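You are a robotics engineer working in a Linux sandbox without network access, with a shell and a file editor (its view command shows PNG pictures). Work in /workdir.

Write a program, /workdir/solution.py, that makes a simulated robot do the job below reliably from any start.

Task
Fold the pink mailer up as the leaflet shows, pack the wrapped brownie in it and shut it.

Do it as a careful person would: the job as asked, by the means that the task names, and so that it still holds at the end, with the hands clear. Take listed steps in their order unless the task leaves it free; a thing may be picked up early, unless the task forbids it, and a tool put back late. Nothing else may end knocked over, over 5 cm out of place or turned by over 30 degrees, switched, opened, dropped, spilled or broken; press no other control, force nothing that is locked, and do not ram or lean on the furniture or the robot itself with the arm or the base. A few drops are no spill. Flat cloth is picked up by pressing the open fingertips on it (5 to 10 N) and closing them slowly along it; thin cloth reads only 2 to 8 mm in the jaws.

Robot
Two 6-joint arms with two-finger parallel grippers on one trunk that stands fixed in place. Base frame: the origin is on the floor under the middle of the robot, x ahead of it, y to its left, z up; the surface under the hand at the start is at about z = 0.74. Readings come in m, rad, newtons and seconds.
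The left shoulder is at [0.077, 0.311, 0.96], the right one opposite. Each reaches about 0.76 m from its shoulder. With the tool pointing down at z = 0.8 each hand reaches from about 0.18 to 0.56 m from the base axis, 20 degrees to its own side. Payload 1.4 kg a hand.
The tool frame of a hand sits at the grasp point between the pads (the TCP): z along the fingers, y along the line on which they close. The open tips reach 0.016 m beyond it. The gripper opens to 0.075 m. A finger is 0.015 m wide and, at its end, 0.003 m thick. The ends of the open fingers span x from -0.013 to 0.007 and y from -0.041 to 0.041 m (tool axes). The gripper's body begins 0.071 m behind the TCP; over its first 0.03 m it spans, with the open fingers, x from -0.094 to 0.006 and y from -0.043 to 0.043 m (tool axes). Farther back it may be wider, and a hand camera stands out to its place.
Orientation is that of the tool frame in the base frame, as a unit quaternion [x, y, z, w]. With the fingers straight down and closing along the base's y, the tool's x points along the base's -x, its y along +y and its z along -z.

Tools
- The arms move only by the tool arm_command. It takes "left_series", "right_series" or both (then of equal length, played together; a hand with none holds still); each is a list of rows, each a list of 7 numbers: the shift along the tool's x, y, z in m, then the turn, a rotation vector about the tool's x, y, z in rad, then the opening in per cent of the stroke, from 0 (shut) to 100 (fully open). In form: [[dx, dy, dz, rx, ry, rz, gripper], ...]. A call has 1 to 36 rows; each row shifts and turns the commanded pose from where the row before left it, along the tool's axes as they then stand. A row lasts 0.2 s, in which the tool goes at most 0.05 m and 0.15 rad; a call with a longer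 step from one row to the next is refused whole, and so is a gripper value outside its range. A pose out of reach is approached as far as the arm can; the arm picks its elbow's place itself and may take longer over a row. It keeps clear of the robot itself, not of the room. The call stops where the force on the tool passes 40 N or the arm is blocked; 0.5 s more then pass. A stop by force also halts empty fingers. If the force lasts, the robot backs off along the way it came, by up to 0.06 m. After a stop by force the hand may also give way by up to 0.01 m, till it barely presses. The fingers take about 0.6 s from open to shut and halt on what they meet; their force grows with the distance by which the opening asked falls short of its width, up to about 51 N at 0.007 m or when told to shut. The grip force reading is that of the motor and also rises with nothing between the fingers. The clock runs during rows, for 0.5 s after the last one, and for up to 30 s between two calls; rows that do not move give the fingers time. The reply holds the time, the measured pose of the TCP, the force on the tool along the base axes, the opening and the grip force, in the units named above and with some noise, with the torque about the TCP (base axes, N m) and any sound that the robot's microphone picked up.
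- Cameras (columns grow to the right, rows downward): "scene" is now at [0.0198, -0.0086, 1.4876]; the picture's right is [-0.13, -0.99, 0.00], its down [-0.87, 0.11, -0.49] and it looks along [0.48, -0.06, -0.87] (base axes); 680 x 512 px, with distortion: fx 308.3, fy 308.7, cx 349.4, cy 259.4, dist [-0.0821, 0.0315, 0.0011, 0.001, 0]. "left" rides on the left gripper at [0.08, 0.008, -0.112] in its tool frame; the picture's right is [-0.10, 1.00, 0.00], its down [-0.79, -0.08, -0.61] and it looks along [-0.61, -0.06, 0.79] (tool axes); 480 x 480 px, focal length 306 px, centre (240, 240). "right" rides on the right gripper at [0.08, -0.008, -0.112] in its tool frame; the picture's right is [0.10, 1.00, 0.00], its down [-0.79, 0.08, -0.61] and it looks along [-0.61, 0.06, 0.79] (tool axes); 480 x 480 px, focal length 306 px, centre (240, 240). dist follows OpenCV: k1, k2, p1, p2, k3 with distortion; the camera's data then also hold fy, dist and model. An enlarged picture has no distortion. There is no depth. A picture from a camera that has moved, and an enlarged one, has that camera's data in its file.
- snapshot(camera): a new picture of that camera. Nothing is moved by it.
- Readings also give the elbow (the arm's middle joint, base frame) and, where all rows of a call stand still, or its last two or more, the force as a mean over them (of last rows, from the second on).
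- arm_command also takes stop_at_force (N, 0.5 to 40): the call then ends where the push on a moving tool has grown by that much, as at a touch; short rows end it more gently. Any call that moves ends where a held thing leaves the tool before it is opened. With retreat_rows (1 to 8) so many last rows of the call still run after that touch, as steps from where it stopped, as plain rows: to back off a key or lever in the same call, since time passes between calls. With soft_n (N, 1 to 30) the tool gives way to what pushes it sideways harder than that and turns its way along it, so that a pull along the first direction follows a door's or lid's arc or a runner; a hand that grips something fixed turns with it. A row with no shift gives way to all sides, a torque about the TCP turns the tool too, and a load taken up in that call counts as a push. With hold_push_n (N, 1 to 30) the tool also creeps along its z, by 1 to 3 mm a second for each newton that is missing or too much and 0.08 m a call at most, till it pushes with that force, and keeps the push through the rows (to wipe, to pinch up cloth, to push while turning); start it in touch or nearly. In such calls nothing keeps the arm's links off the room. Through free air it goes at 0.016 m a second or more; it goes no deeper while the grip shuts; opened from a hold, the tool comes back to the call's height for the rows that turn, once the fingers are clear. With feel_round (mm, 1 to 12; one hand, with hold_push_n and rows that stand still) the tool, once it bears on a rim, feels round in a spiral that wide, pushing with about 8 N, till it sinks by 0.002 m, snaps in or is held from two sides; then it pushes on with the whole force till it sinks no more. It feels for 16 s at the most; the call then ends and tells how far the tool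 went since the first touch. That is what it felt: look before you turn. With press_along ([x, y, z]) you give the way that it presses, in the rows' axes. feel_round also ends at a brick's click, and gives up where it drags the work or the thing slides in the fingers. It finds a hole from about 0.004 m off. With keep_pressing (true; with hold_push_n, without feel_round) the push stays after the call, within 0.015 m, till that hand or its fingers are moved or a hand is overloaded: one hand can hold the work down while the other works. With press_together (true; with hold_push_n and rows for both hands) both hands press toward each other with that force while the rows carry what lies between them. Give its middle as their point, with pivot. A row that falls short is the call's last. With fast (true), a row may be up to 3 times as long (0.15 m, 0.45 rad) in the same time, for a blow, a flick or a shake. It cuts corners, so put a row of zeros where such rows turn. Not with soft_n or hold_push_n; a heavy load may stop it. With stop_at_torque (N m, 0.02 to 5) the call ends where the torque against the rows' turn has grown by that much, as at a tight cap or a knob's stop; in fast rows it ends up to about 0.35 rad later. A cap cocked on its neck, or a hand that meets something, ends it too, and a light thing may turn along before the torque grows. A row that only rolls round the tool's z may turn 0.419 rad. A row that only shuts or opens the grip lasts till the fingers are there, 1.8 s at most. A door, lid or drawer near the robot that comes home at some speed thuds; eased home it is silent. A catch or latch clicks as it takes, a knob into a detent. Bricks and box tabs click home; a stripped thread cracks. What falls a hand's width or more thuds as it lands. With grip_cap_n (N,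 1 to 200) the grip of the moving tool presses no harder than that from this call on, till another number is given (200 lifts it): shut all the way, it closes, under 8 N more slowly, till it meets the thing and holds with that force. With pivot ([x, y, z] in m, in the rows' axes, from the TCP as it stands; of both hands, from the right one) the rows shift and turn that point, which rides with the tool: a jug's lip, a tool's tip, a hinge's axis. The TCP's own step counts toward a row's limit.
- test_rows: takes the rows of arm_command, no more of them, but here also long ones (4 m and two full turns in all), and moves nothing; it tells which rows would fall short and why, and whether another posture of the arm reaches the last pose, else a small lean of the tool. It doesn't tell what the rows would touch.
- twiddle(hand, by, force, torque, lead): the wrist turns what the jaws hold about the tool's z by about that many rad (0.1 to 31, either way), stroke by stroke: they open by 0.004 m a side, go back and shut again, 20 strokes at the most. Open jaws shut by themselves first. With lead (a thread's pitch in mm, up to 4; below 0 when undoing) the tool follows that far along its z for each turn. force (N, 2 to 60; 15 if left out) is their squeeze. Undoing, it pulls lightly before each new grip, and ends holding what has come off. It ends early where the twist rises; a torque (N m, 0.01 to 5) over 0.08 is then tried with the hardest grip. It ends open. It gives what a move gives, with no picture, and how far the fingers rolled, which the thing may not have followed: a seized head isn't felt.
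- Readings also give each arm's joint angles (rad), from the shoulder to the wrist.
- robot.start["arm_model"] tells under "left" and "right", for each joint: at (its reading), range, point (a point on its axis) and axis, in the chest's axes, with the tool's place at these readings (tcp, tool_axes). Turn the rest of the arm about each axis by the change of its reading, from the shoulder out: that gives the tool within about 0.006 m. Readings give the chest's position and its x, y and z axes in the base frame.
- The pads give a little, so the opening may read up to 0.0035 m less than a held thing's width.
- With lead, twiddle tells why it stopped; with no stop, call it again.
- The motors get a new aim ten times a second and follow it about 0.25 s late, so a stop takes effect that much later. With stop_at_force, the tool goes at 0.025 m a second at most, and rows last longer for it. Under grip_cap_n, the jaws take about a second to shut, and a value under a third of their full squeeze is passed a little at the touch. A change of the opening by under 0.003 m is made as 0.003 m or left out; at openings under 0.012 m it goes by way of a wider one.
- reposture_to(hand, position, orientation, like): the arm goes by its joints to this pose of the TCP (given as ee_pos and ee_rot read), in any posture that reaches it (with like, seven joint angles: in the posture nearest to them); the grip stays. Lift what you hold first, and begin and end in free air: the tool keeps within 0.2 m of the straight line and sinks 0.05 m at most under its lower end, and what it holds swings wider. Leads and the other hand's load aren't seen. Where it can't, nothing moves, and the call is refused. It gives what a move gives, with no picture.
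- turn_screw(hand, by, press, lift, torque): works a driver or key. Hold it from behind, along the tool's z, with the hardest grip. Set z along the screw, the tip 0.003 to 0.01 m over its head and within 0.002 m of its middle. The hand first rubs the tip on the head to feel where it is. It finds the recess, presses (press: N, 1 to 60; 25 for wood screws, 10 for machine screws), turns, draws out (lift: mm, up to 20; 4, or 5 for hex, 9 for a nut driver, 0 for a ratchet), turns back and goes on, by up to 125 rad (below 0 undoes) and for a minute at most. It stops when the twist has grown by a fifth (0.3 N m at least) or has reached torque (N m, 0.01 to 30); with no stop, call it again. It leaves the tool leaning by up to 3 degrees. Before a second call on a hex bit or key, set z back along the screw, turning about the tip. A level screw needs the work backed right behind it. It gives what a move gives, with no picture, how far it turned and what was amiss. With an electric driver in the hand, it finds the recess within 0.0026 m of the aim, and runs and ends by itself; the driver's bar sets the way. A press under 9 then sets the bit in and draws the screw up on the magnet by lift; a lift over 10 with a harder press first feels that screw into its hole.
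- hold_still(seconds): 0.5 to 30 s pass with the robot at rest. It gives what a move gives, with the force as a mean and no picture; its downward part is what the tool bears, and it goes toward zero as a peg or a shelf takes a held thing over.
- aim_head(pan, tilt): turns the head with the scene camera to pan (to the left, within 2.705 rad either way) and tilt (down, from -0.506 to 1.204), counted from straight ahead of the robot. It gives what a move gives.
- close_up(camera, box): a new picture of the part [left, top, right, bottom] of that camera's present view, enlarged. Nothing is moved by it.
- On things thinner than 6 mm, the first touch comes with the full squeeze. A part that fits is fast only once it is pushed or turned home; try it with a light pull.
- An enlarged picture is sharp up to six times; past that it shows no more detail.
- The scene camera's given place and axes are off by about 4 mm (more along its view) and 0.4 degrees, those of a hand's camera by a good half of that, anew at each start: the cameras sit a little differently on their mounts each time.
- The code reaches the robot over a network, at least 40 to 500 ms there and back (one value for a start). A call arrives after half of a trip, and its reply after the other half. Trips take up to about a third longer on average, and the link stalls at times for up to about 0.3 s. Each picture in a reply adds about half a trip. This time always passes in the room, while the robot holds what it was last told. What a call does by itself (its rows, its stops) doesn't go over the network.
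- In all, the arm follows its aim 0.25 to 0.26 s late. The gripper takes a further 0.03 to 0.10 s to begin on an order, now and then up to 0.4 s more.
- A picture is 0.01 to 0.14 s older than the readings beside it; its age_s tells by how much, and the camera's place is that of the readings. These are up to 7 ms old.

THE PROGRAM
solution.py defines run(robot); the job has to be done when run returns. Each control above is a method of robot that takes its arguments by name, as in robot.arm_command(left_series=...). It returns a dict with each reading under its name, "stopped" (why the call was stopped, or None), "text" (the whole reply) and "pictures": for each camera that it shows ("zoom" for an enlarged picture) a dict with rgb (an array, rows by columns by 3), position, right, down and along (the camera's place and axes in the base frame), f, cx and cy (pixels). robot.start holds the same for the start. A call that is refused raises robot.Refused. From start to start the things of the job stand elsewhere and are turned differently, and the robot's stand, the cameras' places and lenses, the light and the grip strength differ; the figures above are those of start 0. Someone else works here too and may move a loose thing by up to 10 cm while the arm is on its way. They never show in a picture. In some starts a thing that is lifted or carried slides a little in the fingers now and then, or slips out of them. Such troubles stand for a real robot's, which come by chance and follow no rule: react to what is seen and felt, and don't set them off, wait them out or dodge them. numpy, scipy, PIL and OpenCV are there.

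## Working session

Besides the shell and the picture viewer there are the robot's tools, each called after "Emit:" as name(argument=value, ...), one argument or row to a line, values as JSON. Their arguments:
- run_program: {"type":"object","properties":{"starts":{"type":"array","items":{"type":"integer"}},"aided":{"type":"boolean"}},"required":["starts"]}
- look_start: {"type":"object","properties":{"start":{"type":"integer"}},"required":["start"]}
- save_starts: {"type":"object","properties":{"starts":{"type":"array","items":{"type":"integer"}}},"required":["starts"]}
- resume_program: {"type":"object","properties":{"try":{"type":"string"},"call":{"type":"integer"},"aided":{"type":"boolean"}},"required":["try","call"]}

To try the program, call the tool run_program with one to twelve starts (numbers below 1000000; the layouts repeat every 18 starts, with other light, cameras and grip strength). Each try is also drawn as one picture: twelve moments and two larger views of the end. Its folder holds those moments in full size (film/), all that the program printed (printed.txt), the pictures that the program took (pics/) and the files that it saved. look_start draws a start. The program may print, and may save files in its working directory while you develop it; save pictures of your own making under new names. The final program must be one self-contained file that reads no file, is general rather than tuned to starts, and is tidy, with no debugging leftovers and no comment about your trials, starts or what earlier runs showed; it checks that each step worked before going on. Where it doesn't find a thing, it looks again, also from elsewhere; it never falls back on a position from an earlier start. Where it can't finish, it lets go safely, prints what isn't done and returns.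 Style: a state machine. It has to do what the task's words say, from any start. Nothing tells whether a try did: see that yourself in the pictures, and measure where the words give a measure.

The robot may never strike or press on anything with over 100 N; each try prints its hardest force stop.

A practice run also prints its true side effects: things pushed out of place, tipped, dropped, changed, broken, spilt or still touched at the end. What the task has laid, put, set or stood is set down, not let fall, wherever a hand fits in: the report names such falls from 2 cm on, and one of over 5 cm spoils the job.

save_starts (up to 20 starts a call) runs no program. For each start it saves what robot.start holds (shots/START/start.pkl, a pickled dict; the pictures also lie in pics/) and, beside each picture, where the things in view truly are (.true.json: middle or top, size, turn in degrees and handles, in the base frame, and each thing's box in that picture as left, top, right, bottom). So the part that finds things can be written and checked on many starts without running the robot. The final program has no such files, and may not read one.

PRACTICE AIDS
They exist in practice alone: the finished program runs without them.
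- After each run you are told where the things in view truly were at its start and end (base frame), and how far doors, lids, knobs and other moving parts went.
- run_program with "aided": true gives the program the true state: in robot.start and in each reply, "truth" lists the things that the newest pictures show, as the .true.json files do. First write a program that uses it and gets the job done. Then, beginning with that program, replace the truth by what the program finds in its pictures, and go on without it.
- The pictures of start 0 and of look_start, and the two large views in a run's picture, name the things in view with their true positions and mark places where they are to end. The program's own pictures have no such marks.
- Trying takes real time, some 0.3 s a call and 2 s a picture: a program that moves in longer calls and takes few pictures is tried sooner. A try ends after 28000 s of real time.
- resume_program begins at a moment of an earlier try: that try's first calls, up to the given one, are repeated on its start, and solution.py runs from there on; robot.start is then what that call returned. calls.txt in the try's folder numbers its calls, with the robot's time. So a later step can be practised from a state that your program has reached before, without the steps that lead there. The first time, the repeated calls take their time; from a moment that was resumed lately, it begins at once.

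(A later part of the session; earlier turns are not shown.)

```bash
cd /workdir && cat src/e_job.py
```

```text
# ------------------------------------------------------------ working on it
# Places on the mailer are in mm and are given for the right hand; the left hand gets their mirror image.
# A hand's lean is (out, near, spin) in degrees: its body leans out to its own side and near to the robot,
# and spin turns its camera from the robot's side to its own side.

SQUARE = -90 * DEG
FLAT_PLACE = np.array([0.33, 0, SQUARE])              # here the hands reach the flat lid
WORK_PLACE = np.array([0.39, 0, SQUARE])              # and here they have room in front of the front wall
# Place and lean of the hand for each calibration picture.
VIEWS = [((70, -20, 150), (10, 10, 0)), ((60, 20, 90), (0, 0, 70)), ((90, 30, 70), (45, 0, 0)), ((-10, 0, 90), (25, 0, 90)),
         ((120, 0, 90), (20, 0, -40)), ((30, -60, 80), (10, -15, 10)), ((40, -70, 110), (35, 35, -20)),
         ((110, -60, 70), (50, -10, 40)), ((20, 40, 100), (15, 30, 30)), ((0, -50, 70), (5, 0, 0))]
# Spots at which a finger can press on the flat blank.
PRESS_SPOTS = {name: [(u * MM, v * MM, CARD) for u in range(-190, 191, 10) for v in range(-100, 261, 10)
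                      if cv2.pointPolygonTest(np.float32(outline), (u, v), True) > 12] for name, (*_, outline) in PANELS.items()}
SLIDING = 0.38                                        # friction of the card on the table
GENTLE = 4                                            # N of grip that leave no dent in the brownie
WEIGHT = 1.0                                          # N, of the brownie
LOCKED, CURLED, RAISED, FLAT = (90, 81, 99), (48, 50, 48), (45, 8, 8), (0, 0, 0)      # the three creases of a side wall
SHUT, AJAR = {"lid": 90, "tuck": 90}, {"lid": 50, "tuck": 56}
ON_WALL, ON_LID = (38, 0, 90), (60, 0, 90)            # leans for pinching the front wall and the standing lid
UPRIGHT = 88                                          # degrees of the back wall at which a side wall rolls freely
SETBACKS = 10
ramp = np.interp


def leaning(arm, out, near, spin):
    return rot(X * arm.side * out * DEG) @ rot(-Y * near * DEG) @ rot(Z * arm.side * spin * DEG) @ facing(-Z, -X)


def edge_on(out, near):
    """This lean, spun so that the finger's end lies level: a corner of it would dig into the card."""
    return out, near, -np.arctan2(np.sin(near * DEG), np.tan(out * DEG)) / DEG


def on(name, point, angles):
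    """Where a point of the flat blank goes when the creases are folded so."""
    return apply(fold(angles)[name], np.array(point) * MM) / MM


def turned(name, direction, angles):
    return fold(angles)[name][:3, :3] @ np.array(direction, float)


def side(arm, angles):
    return {f"{arm.name} {crease}": angle for crease, angle in zip(("outer", "top", "inner"), angles)}


def backed(T, distance):
    return T @ pose(-Z * distance * MM)


class Bench:
    """The robot at the table, and the small skills that the job's steps are made of."""

    def __init__(self, robot):
        self.robot, self.hands, self.eyes = robot, Hands(robot), Eyes(robot)
        self.left, self.right = self.hands.both
        self.in_hand = None                           # the brownie's pose in the right hand

    @property
    def mailer(self):
        return self.eyes.mailer

    @property
    def walls_up(self):
        return min(self.mailer["back"], self.mailer["front"]) > 82.5

    def at(self, arm, point, lean, gap=0):
        """Pose with a finger's end at this point: the outer finger of this gap, or the inner one of a gap below 0."""
        place = pose(np.array(point) * [arm.side, 1, 1] * MM, rot(-Z * SQUARE) @ leaning(arm, *lean))
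        return self.mailer.frame @ place @ pose(Y * arm.side * gap / 2 * MM)

    def along(self, arm, direction):
        return self.mailer.frame[:3, :3] @ (np.array(direction, float) * [arm.side, 1, 1])

    def beside(self, arm, T, shift):
        """T, shifted in the mailer's axes, and swung to point as much more ahead as the wrist needs."""
        T = shifted(T, self.along(arm, shift) * MM)
        swung = (turn_about(T[:3, 3], -Z * arm.side * swing * DEG) @ T for swing in range(0, 31, 5))
        return next((S for S in swung if arm.solve(S) is not None), T)

    def lag(self, arm):
        """By how many mm the fingertips have fallen short of their goal."""
        return np.linalg.norm(arm.goal[:3, 3] - arm.tip[:3, 3]) / MM

    def go(self, arm, *steps):
        self.hands.move({arm: list(steps)})

    def glide(self, arm, *steps):
        self.hands.glide({arm: list(steps)})

    def place(self, arm, *steps):
        self.hands.place({arm: list(steps)})

    def leave(self, arm, shift):
        """Stop pushing and move off."""
        self.go(arm, Step(rows=2), Step(self.beside(arm, arm.goal, shift)))

    def let_go(self, arm, opening, distance=90):
        """Stop pushing, open, and draw back along the fingers."""
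        self.go(arm, Step(arm.tip, rows=2))
        self.hands.grip(arm, opening)
        self.go(arm, Step(backed(arm.goal, distance)))

    def park(self, *arms, out=0.33):
        """Move out sideways, then to where the hands hide nothing."""
        paths = {}
        for arm in arms:
            x, y, z = arm.goal[:3, 3]
            aside = pose([min(x, 0.45), -arm.side * max(-arm.side * y, 0.22), max(z, TABLE_Z + 0.13)], leaning(arm, 20, 15, 0))
            rest = pose([0.27, -out * arm.side, TABLE_Z + 0.19], leaning(arm, 0, 0, 0))
            paths[arm] = [Step(aside, 25), Step(rest, 35)] if z < TABLE_Z + 0.18 else [Step(rest, 35)]
        self.hands.move(paths)

    def look_for(self, what, find):
        """Look ahead, then with the head turned and the hands drawn aside, till find() has it."""
        for pan in (0, -0.35, 0.35, 0):
            self.eyes.face(pan)
            found = find()
            if pan:
                self.eyes.face()
            if found:
                return
            self.park(*self.hands.both, out=0.44 if pan <= 0 else 0.33)
        raise Trouble(f"the {what} is not to be seen")

    def hand_picture(self, arm):
        picture = Picture(self.robot.snapshot(camera=arm.name)["pictures"][arm.name], gripper=True)
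        arm.refine(arm.q, picture.pose @ inv(arm.mount), 30)
        picture.pose = arm.camera
        return picture

    def hold_down(self, arm, point, lean, force, above=60):
        """Press the flat card onto the table with shut fingers."""
        self.go(arm, Step(self.at(arm, (*point, above), lean), 30, 0))
        self.glide(arm, Step(self.at(arm, (*point, 11), lean), 15))
        self.go(arm, Step(self.at(arm, (*point, 3), lean), 4), Step(push=-force * Z, rows=2))
        require(self.eyes.measure({"back": self.mailer["back"]}) < 0.018, "the mailer is not where it was")

    def pinch(self, arm, point, lean, opening):
        """Take a standing panel between the fingers."""
        target = self.at(arm, point, lean)
        self.go(arm, Step(backed(target, 85), 25, opening))
        self.glide(arm, Step(target, 15))
        self.hands.grip(arm, 0)
        require(arm.gap > 1.2, "the fingers missed the card")

    def calibrate(self, arms, views):
        """Learn the arms' errors from their own cameras' views of the flat blank; tells whether it lay still."""
        middle = on_table([np.clip(self.mailer.x[0], 0.34, 0.4), np.clip(self.mailer.x[1], -0.05, 0.1), SQUARE])
        before = {arm: arm.terms for arm in arms}
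        for arm in arms:
            seen, ends = [], ([], [])
            for point, lean in views:
                target = pose(apply(middle, np.array(point) * [arm.side, 1, 1] * MM), leaning(arm, *lean))
                if not arm.reaches(target):
                    continue
                self.glide(arm, Step(target, 25, OPEN), Step())
                picture = self.hand_picture(arm)
                camera = self.mailer.locate_camera(picture, 0.01, 0.1, (40, 30, 20, 14, 8, 5, 3, 3))
                if camera is not None and np.linalg.norm(camera[:3, 3] - picture.pose[:3, 3]) < 0.035:
                    seen.append((arm.q, arm.way, camera))
                    arm.calibrate(seen)
                for found, corner in zip(ends, TIP_CORNERS):
                    found.append(finger_end(picture, picture.pixels(apply(inv(arm.mount), corner))))
            arm.find_tips(picture, [[end for end in found if end is not None] for found in ends])
            arm.known = len(seen) if seen and arm.calibrate(seen) < 0.002 else 0
            self.park(arm)
        if self.eyes.measure() > 0.002:
            for arm in arms:
                arm.terms, arm.known = before[arm], 0
                arm.goal = arm.tip
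        return all(arm.known >= 0.6 * len(views) for arm in arms)

    def short_of_leaflet(self, x):
        """This place for the flat blank, or as much nearer the robot as keeps its lid off what stands behind."""
        room, edge = self.eyes.table.room(), RIM[RIM_PANEL == NAMES.index("tuck")]
        places = [x - X * back for back in np.arange(0, 0.06, 0.003)]
        return next((p for p in places if room(apply(on_table(p), edge)) > 0.006), places[-1])

    def drag_to(self, target):
        """Slide and turn the blank, stage by stage, under a finger of each hand."""
        for _ in range(10):
            miss = target - self.mailer.x
            miss[2] = (miss[2] + np.pi) % (2 * np.pi) - np.pi
            if (np.abs(miss) < [0.009, 0.015, 5.5 * DEG]).all():
                return
            goal = self.mailer.x + miss / max(1, abs(miss[2]) / (28 * DEG), np.linalg.norm(miss[:2]) / 0.16)
            self.drag(self.short_of_leaflet(goal) if self.mailer["back"] < 30 else goal)
            self.eyes.measure()
        raise Trouble("the blank does not follow the fingers")

    def drag(self, goal, force=12):
        def pressing(arm, point):
            lean = ramp(-point[1] * arm.side, [0.14, 0.38], [42, 12]), ramp(point[0], [0.28, 0.34, 0.5], [-12, 0, 20])
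            return pose(point, leaning(arm, *edge_on(*lean)))

        start, end, half = (on_table(x) for x in (self.mailer.x, goal, (self.mailer.x + goal) / 2))
        moves = fold(self.mailer.angles)
        spots = np.array([spot for name, spots in PRESS_SPOTS.items() if moves[name][2, 2] > 0.99 for spot in spots])
        strokes = {}
        for arm in self.hands.both:
            ideal = [np.clip(half[0, 3] - 0.01, 0.31, 0.42), min(half[1, 3] - 0.145 * arm.side, 0.36), TABLE_Z]
            for spot in sorted(spots, key=lambda spot: np.linalg.norm(apply(half, spot) - ideal)):
                strokes[arm] = [pressing(arm, apply(frame, spot)) for frame in (start, end)]
                if all(arm.reaches(T) and T[0, 3] > 0.285 for T in strokes[arm]):
                    break
            else:
                raise Trouble("the blank is out of reach")
        self.hands.move({arm: [Step(backed(a, 70), 30, 0)] for arm, (a, _) in strokes.items()})
        self.hands.glide({arm: [Step(shifted(a, 0.01 * Z), 15)] for arm, (a, _) in strokes.items()})
        self.hands.move({arm: [Step(a, 4), Step(push=-force * Z, rows=2)] for arm, (a, _) in strokes.items()})
        rows = int(max(np.linalg.norm(b[:3, 3] - a[:3, 3]) for a, b in strokes.values()) / 0.008) + 1
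        paths = {}
        for arm, (a, b) in strokes.items():
            way = unit(b[:3, 3] - a[:3, 3] + 1e-9)
            pull, b = force * (SLIDING * way - Z), shifted(b, 0.004 * way)
            paths[arm] = [Step(push=pull, rows=2), Step(b, 8, push=pull, rows=rows), Step(push=-force * Z, rows=2),
                          Step(rows=2), Step(backed(b, 70))]
        self.hands.move(paths)
        self.mailer.x = np.array(goal)

    def strayed(self, distance, degrees):
        return (np.abs(self.mailer.x - WORK_PLACE) > [distance, 1.2 * distance, degrees * DEG]).any()

    def slide_back(self, arm):
        """Slide the box, which this hand holds, to where the work is done."""
        self.go(arm, Step(on_table(WORK_PLACE) @ inv(self.mailer.frame) @ arm.tip, 6, push=-Z), Step(push=-Z, rows=2))
        self.mailer.x = WORK_PLACE.copy()

    def scoop(self, arm, name, edge, lift):
        """Push an open finger against a flat flap's edge, and bend the flap up with this force till it stays up."""
        flap, own = "right " + name, f"{arm.name} {name}"

        def on_edge(angle, shift=(0, 0, 0)):
            return self.at(arm, on(flap, (*edge, 0.5), {flap: angle}) + shift - under * np.array([0.5, 0, 1]), lean, OPEN)

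        def push(angle, inward, upward):
            return self.along(arm, turned(flap, (-inward, 0, upward), {flap: angle}))

        for more in (0, 1.5, 0.5, 2.5, 1.5):
            if self.mailer[own] > 9:
                break
            now = max(self.mailer[own], 0)
            under = on(flap, (*edge, 0), {flap: now})[2]      # room for the finger's end under the edge
            lean = ramp(under, [1.5, 3], [10, 28]), ramp(self.mailer.x[0] + edge[1] * MM, [0.47, 0.52], [0, 8]), 0
            force = (5 + 1.3 * lift + more) * ramp(under, [1.5, 3], [1, 0.7])
            self.go(arm, Step(on_edge(now, (10, 0, 45)), 30, OPEN))
            self.place(arm, Step(on_edge(now, (6 + under, 0, 6.5)), 12))
            self.go(arm, Step(on_edge(now, (6 + under, 0, -0.5)), 3, push=-2 * Z, rows=3),
                    Step(on_edge(now, (-2, 0, -0.5)), 3, push=push(now, 2, -2)),
                    Step(on_edge(now), 3, push=push(now, force, -1.5), rows=3))
            self.go(arm, *[Step(on_edge(t), 10, push=push(t, force * ramp(t, [22, 43], [1, 0.65]), ramp(t - now, [0, 15], [0, lift])))
                           for t in np.linspace(now, 43, 7)[1:]])
            self.go(arm, Step(rows=2), Step(self.beside(arm, arm.goal, (20, 0, 12)), 10),
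                    Step(self.at(arm, (edge[0] + 90, min(edge[1], 140), 80), (20, 15, 0), OPEN)))
            self.eyes.measure({own: 16})
        require(self.mailer[own] > 9, f"the {name} does not come up")

    def fold_ears(self, arm):
        for which in ("front", "back"):
            self.fold_ear(arm, which)

    def fold_ear(self, arm, which):
        """Fold an ear in, and so much farther that it springs back to about square."""
        name, ear = f"{arm.name} {which} ear", f"right {which} ear"

        def step(angle, force):
            angles = {"front": 90, "back": self.mailer["back"], ear: angle}
            if which == "back":
                lean = [ramp(angle, [-35, 20, 90, 135], marks) for marks in ((45, 45, 45, 15), (8, 30, 30, 45), (0, 0, 0, 30))]
            else:
                lean = ramp(angle, [130, 165], [60, 65]), 3, 0
            point = on(ear, (123, 78 if which == "back" else -78, ramp(angle, [90, 165], [-4, -1])), angles)
            return Step(self.at(arm, point, lean), 12, 0, self.along(arm, turned(ear, (0, 0, force), angles)))

        for force in (1.1, 2, 3):
            if self.mailer[name] > 76:
                break
            first = min(self.mailer[name], 70) - 28
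            near = self.beside(arm, step(first, 0).pose, (50, 0, 25))
            self.go(arm, Step(self.beside(arm, near, (20, -40 if which == "back" else 0, 15)), 25, 0), Step(near))
            self.glide(arm, step(first, 0))
            self.go(arm, *[step(angle, force) for angle in np.r_[np.linspace(first, 90, 9)[1:], np.linspace(90, 165, 7)[1:]]])
            self.go(arm, *[step(angle, max(0, angle - 90) / 70) for angle in np.linspace(165, 70, 7)[1:]])
            self.leave(arm, (70, 0, 30))
            self.eyes.measure({"back": self.mailer["back"], f"{arm.name} front ear": 88, name: 88})
        require(self.mailer[name] > 76, f"the {name} does not stay in")

    def get_under_side(self, arm, holder):
        """Tilt the box with the holding hand, so that shut fingers get under the flat side flap."""
        name, lean, level = arm.name + " outer", (57, 15, 0), holder.goal
        self.go(arm, Step(self.at(arm, (235, -25, 40), lean), 25, 0))
        self.glide(arm, Step(self.at(arm, (228, -35, 4), lean), 10))
        tilt = turn_about(apply(self.mailer.frame, [-0.088 * arm.side, 0, 0]), -self.mailer.frame[:3, 1] * arm.side * 7 * DEG)
        self.go(holder, Step(rows=2), Step(shifted(tilt @ level, 0.003 * Z), 4, rows=4), Step(rows=2))
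        self.go(arm, Step(self.at(arm, (185, -25, 4), lean), 8))
        self.go(holder, Step(level, 4, rows=4), Step(push=-5 * Z, rows=2))
        self.eyes.measure({"back": UPRIGHT, "front": 89, name: max(self.mailer[name], 8)})
        require(self.walls_up and holder.gap > 1.2, "the walls have slipped from the hand")
        require(self.mailer[name] > 3, "the side flap did not come up")

    def roll_side(self, arm, holder):
        """Raise a side wall and roll its inner half over the ears, between the open fingers."""
        def step(outer, over):
            top = ramp(over, [0, 26, 113, 159, 180], [0, 13, 99, 99, 70])
            angles = {"right outer": outer, "right top": top, "right inner": over - top}
            point = on("right inner", (ramp(over, [30, 90], [185, 199]), -5, -1.5), angles)
            reach = point - on("right outer", (123.8, -5, -0.7), angles)      # from where the other finger bears
            out, gap = min(60, np.arctan2(reach[2], -reach[0]) / DEG), np.linalg.norm(reach)
            if over < 60:
                out, gap = ramp(outer, [0, 45], [57, 60]), ramp(outer + over, [40, 110], [0, 58])
            if out < -4:
                out, gap = -4, (60 - point[2]) * 0.07 - reach[0]
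            point[2] = max(point[2], 4)
            push = turned("right inner", (0, 0, ramp(over, [10, 25, 90, 150, 165], [1.2, 3, 2.2, 2.2, 0])), angles)
            push = push * [ramp(over, [90, 115], [1, 0]), 1, 1] - Z * ramp(over, [105, 120, 150, 162], [0, 3, 3, 0])
            return Step(self.at(arm, point, (out, ramp(outer, [0, 60], [15, 30]), 0), -gap), 8, gap, self.along(arm, push))

        outer, top, inner = (self.mailer[name] for name in side(arm, LOCKED))
        if outer < 20:
            outer = curl = 0
            self.get_under_side(arm, holder)
        else:
            outer, curl = outer - 12, max(top + inner - 15, 0)
            entry = step(outer, curl)
            self.go(arm, Step(backed(entry.pose, 70), 25, entry.grip))
            self.glide(arm, Step(entry.pose, 10))
        self.go(arm, *[step(t, max(curl, min(8, t / 2))) for t in np.linspace(outer, 90, 10)],
                *[step(90, over) for over in range(20, 91, 10) if over > curl])
        self.go(arm, *[step(90, max(over, curl)) for over in range(100, 151, 10)])
        require(self.lag(arm) < 22, "the side wall does not roll over")
        self.go(arm, *[step(90, over) for over in (156, 162, 168, 174, 180, 180)])

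    def lock_side(self, arm):
        """Pinch the rolled wall lightly and draw it down, till its tabs click into the floor."""
        before, lean = self.hands.clicks, (0, 35, 0)
        for squeeze, push in ((5.5, 16), (4, 14), (8, 20), (3, 12), (6.5, 18)):
            lift = 4 * Z if arm.tip[2, 3] < TABLE_Z + 0.02 else 0 * Z
            self.go(arm, Step(self.at(arm, (85, 2, 25), lean), 6, min(arm.grip, 17), lift, 2), Step(rows=2))
            self.hands.grip(arm, 0, 10)
            require(5 < arm.gap < 16, "the side wall is not between the fingers")
            self.hands.grip(arm, 0, squeeze)
            self.go(arm, Step(push=-push * Z, rows=3), Step(push=-push * Z, rows=2))
            self.go(arm, Step(arm.tip, rows=2))
            if self.hands.clicks > before:
                self.mailer.angles.update(side(arm, LOCKED))
                return
            self.hands.grip(arm, arm.gap + 5)
        raise Trouble("the tabs did not click")

    def take_brownie(self, tilts):
        """Grip it gently, the hand tilted along it by one of these angles; returns its pose in the hand."""
        arm, place = self.right, on_table(self.eyes.brownie)
        ways = sorted((place, place @ pose(R=rot(Z * np.pi))), key=lambda T: -T[:2, 0].sum())      # its camera away from the box, if it can
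        for tilt, lying in itertools.product(tilts, ways):
            grasp = lying @ pose([-0.004, 0, 0.011], facing(-Z, -X) @ rot(-Y * tilt * DEG))
            if arm.reaches(grasp) and arm.reaches(backed(grasp, 70)):
                break
        else:
            raise Trouble("the brownie is out of reach")
        self.glide(arm, Step(backed(grasp, 70), 25, OPEN), Step())
        score, x = match_brownie(self.hand_picture(arm), self.eyes.brownie, 0.12, 0.002, self.eyes.brownie[2] + np.arange(-24, 25, 4) * DEG)
        log("HOVER", score, (x - self.eyes.brownie) * [1000, 1000, 1 / DEG])
        self.place(arm, Step(backed(grasp, 40), 15))
        self.glide(arm, Step(grasp, 10))
        self.hands.grip(arm, 38, GENTLE)
        require(self.holds_brownie, "the fingers missed the brownie")
        self.in_hand, arm.load = inv(grasp) @ lying, WEIGHT

    @property
    def holds_brownie(self):
        return self.right.grip == 38 and 47 < self.right.gap < 58

    def set_brownie(self, x, height):
        """Carry it at this height to x and set it down."""
        arm = self.right
        ends = [on_table(x + Z * turn) @ inv(self.in_hand) for turn in (0, np.pi)]
        end = min(ends, key=lambda T: (not arm.reaches(T), np.linalg.norm(gap6(arm.goal, T)[3:])))
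        self.go(arm, Step(shifted(arm.goal, Z * (end[2, 3] + height - arm.goal[2, 3])), 8), Step(shifted(end, Z * height), 15))
        require(self.holds_brownie, "the brownie slipped")
        self.place(arm, Step(shifted(end, 0.004 * Z), 8))
        self.go(arm, Step(end, 3), Step(rows=2))
        self.hands.grip(arm, OPEN, GENTLE)
        self.go(arm, Step(backed(end, 70), 15))
        self.hands.grip(arm, OPEN)

    def bear_on(self, arm, step, stages, force, most, others=lambda value: {}, within=2.5):
        """Follow step(value, force) stage by stage, bearing on the card as hard as it needs; returns that force."""
        for values in stages:
            self.hands.move({arm: [step(value, force) for value in values], **others(values[-1])})
            direction = unit(step(values[-1], 2).push - step(values[-1], 1).push)
            while True:
                behind = (arm.goal[:3, 3] - arm.tip[:3, 3]) @ direction
                more = 0.7 * arm.stiffness(direction) * behind
                if behind < within * MM or force == most:
                    force = float(np.clip(force + more, 0.5, most))
                    break
                force = min(force + max(more, 0.8), most)
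                self.go(arm, *[step(values[-1], force)] * 2)
            require(behind < 0.015, "the card does not give way")
        return force

    def on_tuck(self, arm, lid, tuck, push, gap=None):
        """The near finger on the tuck and the far one behind the lid; push is along the tuck and onto it."""
        angles, lean = {"back": 90, "lid": lid, "tuck": tuck}, (42, ramp(tuck, [0, 112], [0, -6]), 90)
        point = on("tuck", (-15, ramp(tuck, [20, 70], [268, 259]), -ramp(tuck, [0, 60, 90, 110], [7, 4.5, 4, 3])), angles)
        if gap is None:
            normal, across = turned("lid", -Z, angles), rot(-Z * SQUARE) @ leaning(self.right, *lean) @ -Y
            gap = (normal @ (on("lid", (0, 200, 0), angles) - point) + 3) / (normal @ across)
        return Step(self.at(arm, point, lean, -gap), 8, gap, self.along(arm, turned("tuck", (0, *push), angles)))

    def lid_at(self, lid):
        return self.mailer.frame @ fold({"back": 90, "lid": lid})["lid"]

    def on_lid(self, arm, lid, near, gap, force):
        """The far finger on the lid, near its front edge."""
        point = on("lid", (-15, 192, -3.5), {"back": 90, "lid": lid})
        return Step(self.at(arm, point, (42, near, 90), gap), 6, gap, force * self.lid_at(lid)[:3, 2])

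    def squeeze_wing(self, arm):
        """Fold a wing right over onto the lid, so that it springs back to a little past square."""
        def step(angle):
            angles = {"back": 90, "right wing": angle}
            point = on("right wing", (ramp(angle, [90, 150], [116, 110]), 170, 0), angles) + Y * ramp(angle, [0, 70, 110], [4, 2.5, 0])
            gap = max(ramp(angle, [110, 140], [70, 58.5]) - point[1], 4)
            push = turned("right wing", (0, 0, ramp(angle, [0, 12], [0, 2.1])), angles)
            push *= ramp(angle, [140, 165], [1, 0]), ramp(angle, [110, 135], [1, 0]), 1
            return Step(self.at(arm, point, (ramp(angle, [60, 150], [60, 77]), 0, 90), -gap), 8, gap, self.along(arm, push))

        self.go(arm, Step(self.at(arm, (150, 60, 135), ON_LID), grip=8), Step(self.at(arm, (145, 72, 130), ON_LID)))
        self.glide(arm, step(-12))
        self.go(arm, *map(step, np.linspace(0, 90, 10)))
        self.go(arm, *map(step, np.linspace(100, 165, 8)))
        self.hands.grip(arm, 0)
        require(4 < arm.gap < 12, f"the {arm.name} wing is not between the fingers")
        self.mailer.angles[arm.name + " wing"] = 172

    def release_wing(self, arm):
        self.hands.grip(arm, 12)
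        self.go(arm, Step(self.at(arm, (46, 60, 114), (75, 0, 90), 66), 8, 66), Step(self.at(arm, (100, 62, 122), (68, 0, 90), 66), 12),
                Step(self.at(arm, (150, 58, 130), ON_LID, 66)))
        self.mailer.angles[arm.name + " wing"] = 103
```

```bash
cd /workdir && cat src/f_states.py; cat dev/hook.py
```

```text
# --------------------------------------------------------------- the states

class Job(Bench):
    """The state machine. Each state does one step, checks it, and returns the next state."""

    def __init__(self, robot):
        super().__init__(robot)
        self.state, self.failed, self.setbacks = self.find_things, None, 0
        self.spot = None                              # where the brownie waits
        self.creased = self.packed = False

    def run(self):
        while self.state:
            self.advance()

    def advance(self):
        try:
            self.state = self.state()
        except (Trouble, self.robot.Refused) as trouble:
            print(f"{self.state.__name__}: {trouble}")
            self.failed, self.setbacks = self.state.__name__, self.setbacks + 1
            self.state = self.recover if self.setbacks < SETBACKS else self.give_up if self.setbacks < SETBACKS + 2 else None

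    def find_things(self):
        self.park(*self.hands.both)
        self.look_for("mailer", self.eyes.find_mailer)
        self.eyes.measure()
        self.eyes.true_up()
        self.look_for("brownie", self.eyes.find_brownie)
        self.eyes.map_table()
        return self.clear_brownie

    def brownie_spot(self):
        """A place for the brownie that is clear of the blank's way and of the hands' work: its own, if that will do."""
        goal = self.short_of_leaflet(FLAT_PLACE) if self.mailer["back"] < 30 else WORK_PLACE
        way = [shape for t in np.linspace(0, 1, 9) for shape in outlines(on_table(self.mailer.x + t * (goal - self.mailer.x)), self.mailer.angles)]
        room = self.eyes.table.room(way)
        spots = [np.array([x, y, SQUARE]) for x in np.arange(0.5, 0.551, 0.01) for y in np.arange(-0.36, -0.179, 0.01)]

        def cost(x):
            corners = block(on_table(x), 0.1, 0.06, 0)
            return 5 * max(0, 0.03 - room(corners)) + np.linalg.norm(x[:2] - (0.52, -0.225))

        corners = block(on_table(self.eyes.brownie), *BROWNIE)
        if corners[:, 0].min() > 0.468 and corners[:, 1].max() < -0.135 and self.eyes.brownie[1] < -0.215 and room(corners) > 0.008:
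            return self.eyes.brownie
        return min(spots, key=cost)

    def clear_brownie(self):
        self.look_for("brownie", self.eyes.find_brownie)
        self.spot = self.brownie_spot()
        if self.spot is self.eyes.brownie:
            return self.square_up
        if not self.right.known:
            require(self.calibrate([self.right], VIEWS[:5]), "the right hand's camera did not agree with the scene")
            return self.clear_brownie
        self.take_brownie((0, 12, -15, -28))
        self.set_brownie(self.spot, 0.012)
        self.park(self.right)
        require(self.eyes.brownie_near(self.spot), "the brownie is not where it was put")
        self.eyes.measure()
        return self.square_up

    def square_up(self):
        if self.mailer["back"] > 22:
            return self.bend_front if self.creased else self.raise_back
        self.drag_to(self.short_of_leaflet(FLAT_PLACE))
        if min(self.left.known, self.right.known) < 6:
            self.park(*self.hands.both)
            self.eyes.measure()
            require(self.calibrate(self.hands.both, VIEWS), "the hands' cameras did not agree with the scene")
        return self.lift_wing

    def lift_wing(self):
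        """Bend the left wing up, to get a finger under the lid."""
        if self.mailer["left wing"] > 9:
            return self.lift_lid
        self.hold_down(self.right, (50, 172), (12, 14, 0), 22)
        self.scoop(self.left, "wing", (126, 174), 3.8)
        self.leave(self.right, (20, -20, 40))
        return self.lift_lid

    def lift_lid(self):
        """Slide an open finger under the wing and the lid, and bend the back wall so that it stays off the table."""
        arm, holder, lean = self.left, self.right, (70, 0, 0)

        def step(angle, force):
            angles = {"back": angle}
            point = on("lid", (60, ramp(angle, [0, 70], [175, 150]), -2), angles)
            return Step(self.at(arm, np.maximum(point, (-999, -999, 3)), lean, OPEN), 10, OPEN,
                        self.along(arm, turned("lid", (0, 0, force), angles)))

        self.hold_down(holder, (45, -20), (35, ramp(self.mailer.x[0], [0.29, 0.34], [10, 25]), 90), 22, 45)
        self.go(arm, Step(self.at(arm, (150, 175, 30), lean, OPEN), grip=OPEN))
        self.place(arm, Step(self.at(arm, (136, 175, 3.5), lean, OPEN), 10))
        self.go(arm, Step(self.at(arm, (100, 175, 3), lean, OPEN), 6, push=self.along(arm, -X)),
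                Step(step(0, 0).pose, 4, push=self.along(arm, -2.5 * X)))
        self.go(arm, *[step(angle, 2.5) for angle in np.linspace(0, 72, 13)[1:]],
                *[step(angle, max(0, angle - 35) / 25) for angle in np.linspace(72, 18, 7)[1:]])
        self.leave(arm, (100, -20, 5))
        self.leave(holder, (0, 0, 30))
        self.eyes.measure({"back": 33})
        require(self.mailer["back"] > 22, "the lid did not come up")
        return self.raise_back

    def raise_back(self):
        """Swing the back wall so far over, and press it so, that it springs back only to upright."""
        arm, holder = self.left, self.right

        def step(angle, share=1.0):
            angles = {"back": angle, "lid": share * ramp(angle, [100, 125], [5, 0])}
            point = on("lid", (ramp(angle, [30, 120], [62, 50]), ramp(angle, [0, 90, 130], [168, 150, 106]), -4), angles)
            lean = ramp(angle, [0, 15, 50, 110], [57, 68, 72, 50]), ramp(angle, [90, 120], [0, -5]), 0
            downward = ramp(angle, [50, 90, 120, 140, 155], [0, 0.5, 0.5, 0.28, 0.18])     # this keeps the blank from sliding
            push = turned("lid", (0, -downward, 1), angles) * share * ramp(angle, [100, 130, 140, 155], [1.3, 3.1, 3.8, 28])
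            return Step(self.at(arm, point, lean), 12, 0, self.along(arm, push))

        self.hold_down(holder, (128, -15), (48, 0, 0), 19, 33)
        now = self.mailer["back"]
        entry = step(max(now - 14, 12), 0)
        self.go(arm, Step(self.beside(arm, entry.pose, (100, -25, 0)), 25, 0))
        self.glide(arm, entry)
        self.go(arm, *[step(angle, ramp(angle - now, [0, 30], [0, 1])) for angle in np.linspace(now - 7, 140, 22)[1:]])
        self.go(arm, *map(step, (143, 143, 146, 146, 149, 149, 152, 152)), *[step(155)] * 20)
        self.go(arm, step(155, 0.4), *[step(angle, ramp(angle, [85, 125], [0, 1])) for angle in np.linspace(140, 66, 13)])
        self.leave(arm, (110, 0, 0))
        self.leave(holder, (30, 0, 50))
        self.go(arm, Step(self.at(arm, (200, 0, 100), (45, 0, 0)), 30))
        self.eyes.measure({"back": 90, "left back ear": -22, "right back ear": -22})
        require(self.mailer["back"] > UPRIGHT - 1.5, "the back wall does not stay up")
        self.creased = True
        return self.bend_front

    def bend_front(self):
        """Get a finger under the front wall by way of its ear, and bend the wall so that it stays off the table."""
        arm, holder, lean = self.right, self.left, (65, 0, 0)
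        self.drag_to(WORK_PLACE)
        self.go(holder, Step(self.at(holder, (175, -45, 80), (45, 0, 90)), 25, 0), Step(self.at(holder, (40, -45, 60), (45, 0, 90)), 25))
        self.hold_down(holder, (30, -18), (45, 0, 90), 22, 30)
        if self.mailer["front"] > 18:
            return self.raise_front

        def step(angle, share=1.0):
            point = np.maximum(on("front", (70, -106, -2), {"front": angle}), (-999, -999, 3))
            push = turned("front", (0, 0, share * ramp(angle, [0, 10], [0, 6.5])), {"front": angle})
            lean = ramp(angle, [0, 15, 60], [65, 68, 62]), 0, ramp(angle, [15, 60], [0, -20])
            return Step(self.at(arm, point, lean, OPEN), 8, OPEN, self.along(arm, push))

        self.scoop(arm, "front ear", (137.4, -80), 1.1)
        self.go(arm, Step(self.at(arm, (158, -95, 30), lean, OPEN), grip=OPEN))
        self.place(arm, Step(self.at(arm, (146, -95, 4), lean, OPEN), 10))
        self.go(arm, Step(self.at(arm, (92, -106, 3), lean, OPEN), 6, push=self.along(arm, -X)))
        self.go(arm, Step(self.at(arm, (72, -106, 3), lean, OPEN), 4, push=self.along(arm, -4 * X)))
        self.go(arm, *map(step, np.linspace(0, 30, 7)[1:]))
        self.hands.move({arm: [step(angle) for angle in np.linspace(30, 62, 6)[1:]], holder: [Step(push=self.along(holder, (0, -3, -22)), rows=4)]})
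        self.go(arm, *[step(angle, max(0, angle - 30) / 32) for angle in np.linspace(62, 20, 5)[1:]])
        self.leave(arm, (90, 0, 25))
        self.eyes.measure({"front": 27, "right front ear": 17})
        require(self.mailer["front"] > 18, "the front wall does not stay off the table")
        return self.raise_front

    def raise_front(self):
        """Close the right hand on the front wall, so that it holds it upright."""
        arm = self.right

        def step(angle):
            u, v, w = on("front", (44, -114.5, 0), {"front": angle})
            gap = np.clip(-v - 45, 0, OPEN) if angle < 90 else 7
            return Step(self.at(arm, (u, v - 2 * (angle == 90), max(w - 26, 7)), ON_WALL, -gap), 8, gap,
                        self.along(arm, Y * ramp(angle, [15, 30, 70, 90], [0, 4, 3, 0])))

        first = np.clip(self.mailer["front"] - 15, 15, 45)
        entry = self.beside(arm, step(first).pose, (0, -7, 0))
        self.hands.move({arm: [Step(self.beside(arm, entry, (60, 0, 70)), 25, OPEN)], self.left: [Step(push=self.along(self.left, (0, -3, -18)), rows=2)]})
        self.glide(arm, Step(entry, 8, step(first).grip))
        self.go(arm, *map(step, np.linspace(first, 60, 7)))
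        self.go(arm, *map(step, (70, 80, 90)), Step(rows=2))
        self.hands.grip(arm, 0)
        self.go(arm, Step(push=-6 * Z, rows=2))
        require(1.2 < arm.gap < 5, "the front wall is not between the fingers")
        self.leave(self.left, (70, -12, 70))
        self.go(self.left, Step(self.at(self.left, (190, -30, 80), (50, 0, 30)), 25))
        self.eyes.measure({"back": self.mailer["back"], "front": 89})
        require(self.mailer["front"] > 78, "the front wall is not upright")
        if self.strayed(0.008, 4):
            self.slide_back(arm)
            self.go(arm, Step(push=-6 * Z, rows=2))
            self.eyes.measure({"back": self.mailer["back"], "front": 89})
        return self.fold_left_ears

    def fold_left_ears(self):
        """Fold them in, and take the front wall over from the right hand."""
        self.fold_ears(self.left)
        self.pinch(self.left, (40, -56.5, 32), ON_WALL, 36)
        self.go(self.left, Step(push=-6 * Z, rows=2))
        self.let_go(self.right, 30)
        self.go(self.right, Step(self.at(self.right, (190, -40, 100), (50, 0, 30)), 25))
        self.eyes.measure({"back": self.mailer["back"], "front": 89})
        require(self.mailer["front"] > 78, "the front wall is not upright")
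        return self.fold_right_ears

    def fold_right_ears(self):
        self.fold_ears(self.right)
        return self.set_back

    def set_back(self):
        """Stand the back wall so that its ears pass under the side wall's top, and the side wall passes the wing."""
        arm, aim = self.right, UPRIGHT

        def about_lid(angle):
            return self.at(arm, on("lid", (66, 150, 1.5), {"back": angle}), (65, 1, min(angle, 90)))

        if abs(self.mailer["back"] - UPRIGHT) > 2:
            entry = about_lid(self.mailer["back"] - 2)
            self.go(arm, Step(self.beside(arm, backed(entry, 100), (0, -4, 0)), 25, 60))
            self.glide(arm, Step(entry, 15))
            for _ in range(4):
                self.place(arm, Step(about_lid(aim), 8))
                self.hands.grip(arm, 0, GENTLE)
                self.hands.grip(arm, 30)
                self.eyes.measure({"back": UPRIGHT})
                aim += UPRIGHT - self.mailer["back"]
                if abs(self.mailer["back"] - UPRIGHT) < 2:
                    break
            self.go(arm, Step(self.beside(arm, backed(arm.goal, 90), (0, 0, 0))))
        self.go(arm, Step(self.at(arm, (200, -10, 110), (40, 20, 20)), 25))
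        self.eyes.measure({name: self.mailer[name] for name in ("back", "front", "right wing")})
        require(self.walls_up, "the walls do not stand upright")
        return self.fold_right_side

    def fold_right_side(self):
        """Roll the side wall, lock it, and take the box over by it."""
        arm = self.right
        self.roll_side(arm, self.left)
        self.lock_side(arm)
        self.hands.grip(arm, 0)
        self.go(arm, Step(push=-5 * Z, rows=2))
        self.let_go(self.left, 30)
        return self.flatten_wing

    def flatten_wing(self):
        """Bend the left wing back again, out of the side wall's way."""
        arm = self.left

        def step(angle, force):
            angles = {"back": self.mailer["back"], "right wing": angle}
            return Step(self.at(arm, on("right wing", (113, 176, 9), angles), (ramp(angle, [10, 50], [35, 5]), 35, 0)), 8, 0,
                        self.along(arm, turned("right wing", (0, 0, -force), angles)))

        if self.right.grip or self.right.gap < 5:
            self.pinch(self.right, (85, 5, 22), (0, 38, 0), 30)
            self.go(self.right, Step(push=-5 * Z, rows=2))
        for last in (-26, -34, -42, None):
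            self.go(arm, Step(self.at(arm, (190, -20, 110), (35, 35, 0)), 25, 0))
            self.eyes.measure({name: self.mailer[name] for name in ("back", "left wing", "left front ear", "left back ear")})
            if self.mailer["left wing"] < 2.5:
                return self.fold_left_side
            require(last, "the wing does not bend back")
            first = self.mailer["left wing"] + 22
            clear = self.beside(arm, step(first, 0).pose, (20, -35, 10))
            self.go(arm, Step(clear, 25), step(first, 0))
            self.go(arm, *[step(angle, ramp(first - angle, [20, 35], [0, 1.6])) for angle in np.linspace(first, last, 9)[1:]])
            self.go(arm, Step(self.beside(arm, step(20, 0).pose, (15, -10, 0)), 12))
            self.mailer.angles["left wing"] = 0

    def fold_left_side(self):
        if self.mailer["left outer"] < 20:
            self.fold_ears(self.left)
        self.roll_side(self.left, self.right)
        self.lock_side(self.left)
        for arm in (self.right, self.left):
            self.let_go(arm, 24, 80)
            self.go(arm, Step(self.at(arm, (200, -30, 130), (30, 15, 60)), 25))
        self.eyes.measure({"left outer": 90, "right outer": 90})
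        require(min(self.mailer["left outer"], self.mailer["right outer"]) > 80, "a side wall has sprung open")
        return self.pack

    def brownie_inside(self):
        return (np.abs(apply(inv(self.mailer.frame), np.r_[self.eyes.brownie[:2], TABLE_Z])[:2]) < (0.04, 0.035)).all()

    def pack(self):
        """Set the brownie on the box's floor."""
        arm, lean = self.right, (12, 18, 90)
        if self.strayed(0.02, 8):
            mover = self.left if self.mailer.x[1] > 0 else self.right
            self.pinch(mover, (85, -10, 40), (0, ramp(self.mailer.x[0], [0.3, 0.38], [15, 35]), 0), 34)
            self.slide_back(mover)
            self.let_go(mover, 24, 70)
            self.park(mover)
            self.eyes.measure()
        self.park(arm)
        self.look_for("brownie", self.eyes.find_brownie)
        if not self.brownie_inside():
            self.take_brownie((12,))
            self.go(arm, Step(shifted(arm.goal, 0.015 * Z), 10), Step(self.at(arm, (215, -10, 35), lean), 15))
            self.eyes.measure()
            require(self.holds_brownie, "the brownie slipped")
            self.go(arm, Step(self.at(arm, (170, -15, 95), lean)), Step(self.at(arm, (4, -8, 92), lean)))
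            require(self.holds_brownie, "the brownie slipped")
            self.place(arm, Step(self.at(arm, (4, 13, 26), lean), 10))
            self.go(arm, Step(self.at(arm, (4, 14, 22), lean), 3, rows=2))
            self.hands.grip(arm, 59, GENTLE)
            self.go(arm, Step(self.at(arm, (4, -8, 92), lean), 15), Step(self.at(arm, (170, -30, 120), (20, 10, 90)), 25))
            self.hands.grip(arm, 59)
            self.eyes.measure()
            require(self.eyes.brownie_near(self.mailer.x) and self.brownie_inside(), "the brownie is not in the box")
        self.packed = True
        return self.fold_wings

    def fold_wings(self):
        left, right = self.hands.both
        flat = self.mailer["left wing"] < 45
        self.go(left, Step(self.at(left, (170, 0, 140), (45, 0, 90)), 25, 38))
        if flat:
            self.pinch(left, (50, 56.5, 115), ON_LID, 38)
        else:
            self.squeeze_wing(left)
        self.go(right, Step(self.at(right, (170, 0, 140), (45, 0, 90)), 25, 8))
        self.eyes.measure()
        self.squeeze_wing(right)
        if flat:
            self.hands.grip(left, 9)
            self.go(left, Step(self.at(left, (140, 57, 135), ON_LID)))
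            self.squeeze_wing(left)
        self.release_wing(right)
        self.eyes.measure({"right wing": 103})
        require(self.mailer["right wing"] > 88, "the wing does not stay in")
        return self.shut_lid

    def shut_lid(self):
        """Fold the tuck over, and swing the lid down by it, so that it enters behind the front wall."""
        arm, holder, lean = self.right, self.left, (55, -2, 0)
        entry = self.on_tuck(arm, 0, -15, (0, 0), 30)
        self.go(arm, Step(self.at(arm, (150, 60, 190), (50, 3, 90)), 25, 30), Step(self.beside(arm, entry.pose, (120, 0, -10))))
        self.glide(arm, entry)
        self.bear_on(arm, lambda t, force: self.on_tuck(arm, 0, t, (0, force * min(1, t / 12)), None if t > 85 else 30 + t / 8.5),
                     [(0, 8, 16, 24), (32, 40, 48), (56, 64, 72), (80, 88, 96), (104, 112)], 4, 16,
                     lambda t: {holder: [Step(push=self.along(holder, 3 * max(0, np.cos(t * DEG)) * Y), rows=3)]})
        require(self.lag(arm) < 18, "the tuck did not fold")
        self.release_wing(holder)
        self.mailer.angles["tuck"] = 114
        self.eyes.measure()
        self.go(holder, Step(self.at(holder, (150, 85, 100), (55, 0, 45)), grip=0), Step(self.at(holder, (110, 90, 40), lean)),
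                Step(self.at(holder, (10, 76, 12), lean)))
        self.place(holder, Step(self.at(holder, (10, 64.5, 6), lean), 6))
        self.go(holder, Step(self.at(holder, (10, 64.5, 2), lean), 3, push=-10 * Z, rows=3))
        self.eyes.measure()
        self.bear_on(arm, lambda lid, force: self.on_tuck(arm, lid, 114, (force, 4.5)), [(5, 10, 15), (20, 24, 27)], 3, 6, within=5)
        self.hands.grip(arm, 0, 7)
        require(25 < arm.gap < 52, "the lid and its tuck are not between the fingers")
        held = inv(self.lid_at(27)) @ arm.tip

        def swing(lid, force):
            return Step(self.lid_at(lid) @ held, 6, push=self.lid_at(lid)[:3, :3] @ (0, -4, force))

        self.go(arm, *[swing(27, 1.5)] * 2)
        force = self.bear_on(arm, swing, [(32, 37, 42, 47, 52), (57, 62), (66, 70)], 1.5, 6, within=4)
        require(self.lag(arm) < 14 and arm.gap > 18, "the tuck did not go in")
        arm.grip = arm.gap
        self.go(arm, self.on_lid(arm, 73, 25, 50, force), self.on_lid(arm, 76, 5, 60, min(force, 4)))
        self.hands.grip(arm, 60)
        self.go(arm, self.on_lid(arm, 90, 5, 60, 6), self.on_lid(arm, 90, 5, 60, 12), Step(push=-12 * Z, rows=3))
        self.leave(arm, (30, 0, 70))
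        self.leave(holder, (90, 30, 40))
        return self.check_shut

    def check_shut(self):
        self.park(*self.hands.both)
        self.eyes.measure(SHUT, AJAR)
        require(self.mailer["lid"] > 86, "the lid is not shut")
        print("The brownie is packed and the mailer is shut.")

    def free_hands(self, *arms):
        """Set down what is held, let go, and get clear."""
        for arm in self.hands.both:
            arm.goal, arm.push = arm.tip, np.zeros(3)
        if self.holds_brownie:
            self.set_brownie(self.spot, max(0.012, self.right.goal[2, 3] - TABLE_Z))
        for arm in arms:
            if arm.goal[2, 3] < TABLE_Z + 0.25 and abs(arm.goal[1, 3] - self.mailer.x[1]) < 0.27:
                self.let_go(arm, min(arm.gap + 18, OPEN), 80)
            self.park(arm)

    def recover(self):
        """Let go, see how far the job has got, and take it up from there."""
        def sides(arm, **others):
            return [{**side(arm, shape), **others} for shape in (FLAT, RAISED, CURLED, LOCKED)]

        def standing(*names):
            return {name: self.mailer[name] for name in names}

        left, right = self.hands.both
        if self.failed in ("fold_right_ears", "set_back", "fold_right_side") and self.mailer["right outer"] < 85 and 1.2 < left.gap < 5:
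            self.free_hands(right)
            self.go(left, Step(push=-6 * Z, rows=2))
            self.eyes.measure(*sides(right, **standing("front", "back")))
            self.eyes.measure(standing("right front ear", "right back ear"))
            require(self.mailer["front"] > 80 > self.mailer["right outer"], "the side cannot be rolled again as it is")
            return self.fold_right_ears if self.mailer["right outer"] < 20 else self.set_back
        self.free_hands(left, right)
        if self.eyes.table is None:
            return self.find_things
        if self.packed:
            wings = {name: min(self.mailer[name], 103) for name in ("left wing", "right wing")}
            self.eyes.measure({**wings, "lid": 0, "tuck": min(self.mailer["tuck"], 56)}, SHUT, AJAR)
            return self.check_shut if self.mailer["lid"] > 86 else self.reopen_lid if self.mailer["lid"] > 8 else self.fold_wings
        if self.mailer["right outer"] > 85:
            self.eyes.measure(*sides(left))
            return self.pack if self.mailer["left outer"] > 80 else self.flatten_wing
        walls = {"front": min(self.mailer["front"], 50), **standing("back", "left wing")}
        self.eyes.measure(*(sides(right, **walls) if self.walls_up else [walls, {**walls, "back": 80}]))
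        if self.mailer["right outer"] > 80:
            return self.flatten_wing
        self.eyes.measure(standing(*(name for name in NAMES if "ear" in name)))
        return self.clear_brownie

    def reopen_lid(self):
        raise Trouble("the lid is ajar")

    def give_up(self):
        undone = ["fold the mailer up"] * (self.mailer["left outer"] < 80) + ["pack the brownie"] * (not self.packed) + ["shut the mailer"]
        print("Not done: " + ", ".join(undone) + ".")
        self.free_hands(*self.hands.both)


def run(robot):
    Job(robot).run()


# ---- dev hooks
import pickle,glob,os,time,sys,traceback
np.set_printoptions(precision=1,suppress=True,linewidth=220)
SHORT={'pink mailer':'box','wrapped brownie':'brownie'}
KNOWN={'t','chest position','chest axes','head pan, tilt'}
ab=lambda n:''.join(w[0] for w in n.split()).upper() if ' ' in n else n
LOGF=open('log.txt','a')
def log(*a):print(*a,file=LOGF,flush=True)
class Spy:
    def __init__(s,robot): s.r=robot;s.start=robot.start;s.Refused=robot.Refused;s.n=0;s.truth={};s.said={};s.t=robot.start.get('t',0);s.eat(robot.start)
    def eat(s,r):
        for t in r.get('truth',[]):
            n=t['name'];n=SHORT.get(n,n.replace('pink mailer ','').replace(' wall','').replace('lid wing','wing').replace(' flap',''));s.truth[n]=dict(t,n=s.n)
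        s.t=r.get('t',s.t);s.last=r
    def __getattr__(s,k):
        f=getattr(s.r,k)
        def g(**kw):
            s.n+=1;r=f(**kw);s.eat(r)
            snd=[l[:230] for l in r['text'].split('\n') if l.split(':')[0] not in KNOWN and not l.startswith(('left_','right_','right joints','left joints'))] if k=='arm_command' else []
            if snd:log('   >>',s.n,snd)
            return r
        return g
    def ang(s):
        o=''
        for k in('box','brownie'):
            b=s.truth.get(k)
            if b:
                v=np.r_[np.array(b['centre'])*1000,b['yaw'],b['tilt']]
                if np.abs(v-s.said.get(k,0)).max()>1.5:s.said[k]=v;o+='%s(%.0f,%.0f,%.0f,%.0f,%.0f) '%(k,*v)
        return o+' '.join('%s=%.0f%s'%(ab(n),s.truth[n]['now'],'' if s.truth[n]['n']==s.n else '?') for n in NAMES if n in s.truth and 'now' in s.truth[n] and abs(s.truth[n]['now']-s.said.get(n,0))>=2 and not s.said.update({n:s.truth[n]['now']}))
JOB=[None]
def where():
    return '/'.join('%s:%d'%(f.name,f.lineno) for f in traceback.extract_stack()[:-2] if f.name not in('run','advance','go','glide','place','move','<module>','g','w','<lambda>') and 'solution' in f.filename)[-44:]
def _wrap(cls,name,after):
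    f=getattr(cls,name)
    def w(s,*a,**k):
        try:r=f(s,*a,**k)
        except Trouble:after(s,None,*a,**k);raise
        after(s,r,*a,**k);return r
    setattr(cls,name,w)
def _hands(H,arms):
    J=JOB[0];B=inv(J.mailer.frame);f=lambda v:'(%.0f,%.0f,%.0f)'%tuple(v*1000)
    log(H.robot.n,where(),*['%s%s m%s g%.0f%s'%(a.name[0].upper(),f(apply(B,a.tip[:3,3])),f(B[:3,:3]@(a.tip[:3,3]-a.goal[:3,3])),a.gap,':%.0f'%a.squeeze if a.gap>1.2 and a.squeeze>2 else '')+(' F%.1f/%.0f'%(np.linalg.norm(a.push),np.linalg.norm(H.reply[a.name+'_force'])) if a.push.any() else '')+(' short%s way%s'%(np.round((a.planned-a.q)*a.way*1000).astype(int),a.way.astype(int)) if JOINTLOG and hasattr(a,'planned') else '') for a in arms],H.robot.ang())
_wrap(Hands,'move',lambda H,r,paths:_hands(H,paths))
_wrap(Hands,'grip',lambda H,r,arm,*a:_hands(H,[arm]))
def _fit(E,m,guess,unknown):
    if m is None:return
    T=E.robot.truth;b=T.get('box');p=E.zoom
    e='' if not b else 'err%s '%((m.x-[*b['centre'][:2],b['yaw']*DEG])*[1000,1000,1/DEG])
    log(E.robot.n,'SEE',where()[-30:],m.x*[1000,1000,1/DEG],e+'met%.2f wr%.2f'%(m.met,m.wrong),' '.join('%s%.0f'%(ab(n),m[n])+('/%.0f'%T[n]['now'] if n in T else '') for n in NAMES[1:] if n in unknown or n in T and T[n]['n']==E.robot.n and abs(T[n]['now']-m[n])>6))
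    im=p.rgb[...,::-1].copy()
    for o in outlines(m.frame,m.angles):cv2.polylines(im,[np.int32(p.project(o)*16)],True,(0,255,0),1,cv2.LINE_AA,4)
    cv2.putText(im,'%d %s'%(E.robot.n,JOB[0].state.__name__),(5,25),0,.8,(0,255,255),2);cv2.imwrite('s%04d.jpg'%E.robot.n,im)
_wrap(Eyes,'fit_mailer',_fit)
def _br(E,r,*a):
    b=E.robot.truth.get('brownie');log(E.robot.n,'BROWNIE',r,r and E.brownie*[1000,1000,1/DEG],b and (b['centre'],b['yaw'],b['tilt']))
_wrap(Eyes,'brownie_near',_br)
_wrap(Bench,'calibrate',lambda J,r,arms,views:log('CAL',r,[(a.known,(inv(a.tip_from_camera)@inv(a.mount)@pose(TIP))[:3,3]*-1000,a.terms[:3]*1000,a.terms[6:12]*1000) for a in arms]))
def plain(o):return {k:v for k,v in o.__dict__.items() if k not in('robot','chain','hands','eyes','left','right','both','state','reply','zoom')}
def pack_(o):
    if isinstance(o,(Picture,Mailer,Table,Plan,Chain)):return ('@',type(o).__name__,{k:pack_(v) for k,v in o.__dict__.items() if not(isinstance(o,Picture) and k in('rgb','red','blue','rosy','brown','level','free')) and k!='source'})
    return {k:pack_(v) for k,v in o.items()} if isinstance(o,dict) else o
def unpack_(o):
    if isinstance(o,tuple) and len(o)==3 and isinstance(o[0],str) and o[0]=='@':x=object.__new__(globals()[o[1]]);x.__dict__.update(unpack_(o[2]));return x
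    return {k:unpack_(v) for k,v in o.items()} if isinstance(o,dict) else o
def save(J):
    spy=J.robot;r=J.hands.reply
    d=dict(n=spy.n,t=spy.t,truth=spy.truth,state=J.state.__name__,job=plain(J),eyes=plain(J.eyes),hands=plain(J.hands),arms=[dict(plain(a),chain=a.chain) for a in J.hands.both],q=r['right_joint angles']+r['left_joint angles'])
    d['arms']=[pack_(a) for a in d['arms']]
    pickle.dump(pack_(d),open('/workdir/state/%s_%d_%.1f_%d.pkl'%(d['state'],spy.n,spy.t,time.time()*1e6%1e12),'wb'))
def restore(robot):
    st=robot.start;best=None
    for f in sorted(glob.glob('/workdir/state/*.pkl'),key=os.path.getmtime):
        if abs(float(f.split('_')[-2])-st['t'])>40:continue
        d=pickle.load(open(f,'rb'));e=np.abs(np.array(d['q'])-(st['right_joint angles']+st['left_joint angles'])).max()+.002*abs(d['t']-st['t'])+100*np.abs(np.array(d['arms'][0]['chain'][2]['at'])-START_AT(st,d)).max()
        if best is None or e<=best[0]:best=(e,f,d)
    e,f,d=best;log('restored',f,'%.4f'%e);spy=Spy(robot);spy.n=d['n'];spy.truth={**d['truth']};spy.eat(st)
    def new(cls,x):o=object.__new__(cls);o.__dict__.update(unpack_(x));o.robot=spy;return o
    J=new(Job,d['job']);J.eyes=new(Eyes,d['eyes']);H=J.hands=new(Hands,d['hands']);H.both=H.left,H.right=J.left,J.right=tuple(new(Arm,a) for a in d['arms'])
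    J.__dict__.setdefault('failed',None);J.__dict__.setdefault('creased',False);J.eyes.__dict__.setdefault('pan',0)
    H.take(dict(st,text=''));J.state=getattr(J,FORCE or d['state']);return J
START_AT=lambda st,d:np.array(d['arms'][0]['chain'][2]['at'])
JOINTLOG=0;FORCE=None;STOP=None;MAXSET=2
def run(robot):
    J=JOB[0]=restore(robot) if robot.start['t']>1 else Job(Spy(robot));s0=J.setbacks;path=[]
    try:
        while J.state and J.state.__name__!=STOP:
            if path:save(J)
            path.append('%s@%d'%(J.state.__name__[:9],J.robot.n));log('==',J.state.__name__,'call',J.robot.n,'t',J.robot.t);k=J.setbacks;J.advance()
            if J.setbacks>k:log('!! SETBACK',J.robot.n)
            if J.setbacks-s0>=MAXSET:save(J);path.append('%s@%d'%(J.state.__name__[:9],J.robot.n));break
        else:
            if J.state:save(J)
    except BaseException:log(traceback.format_exc());print(traceback.format_exc()[-600:])
    print(*path,J.robot.n)
```

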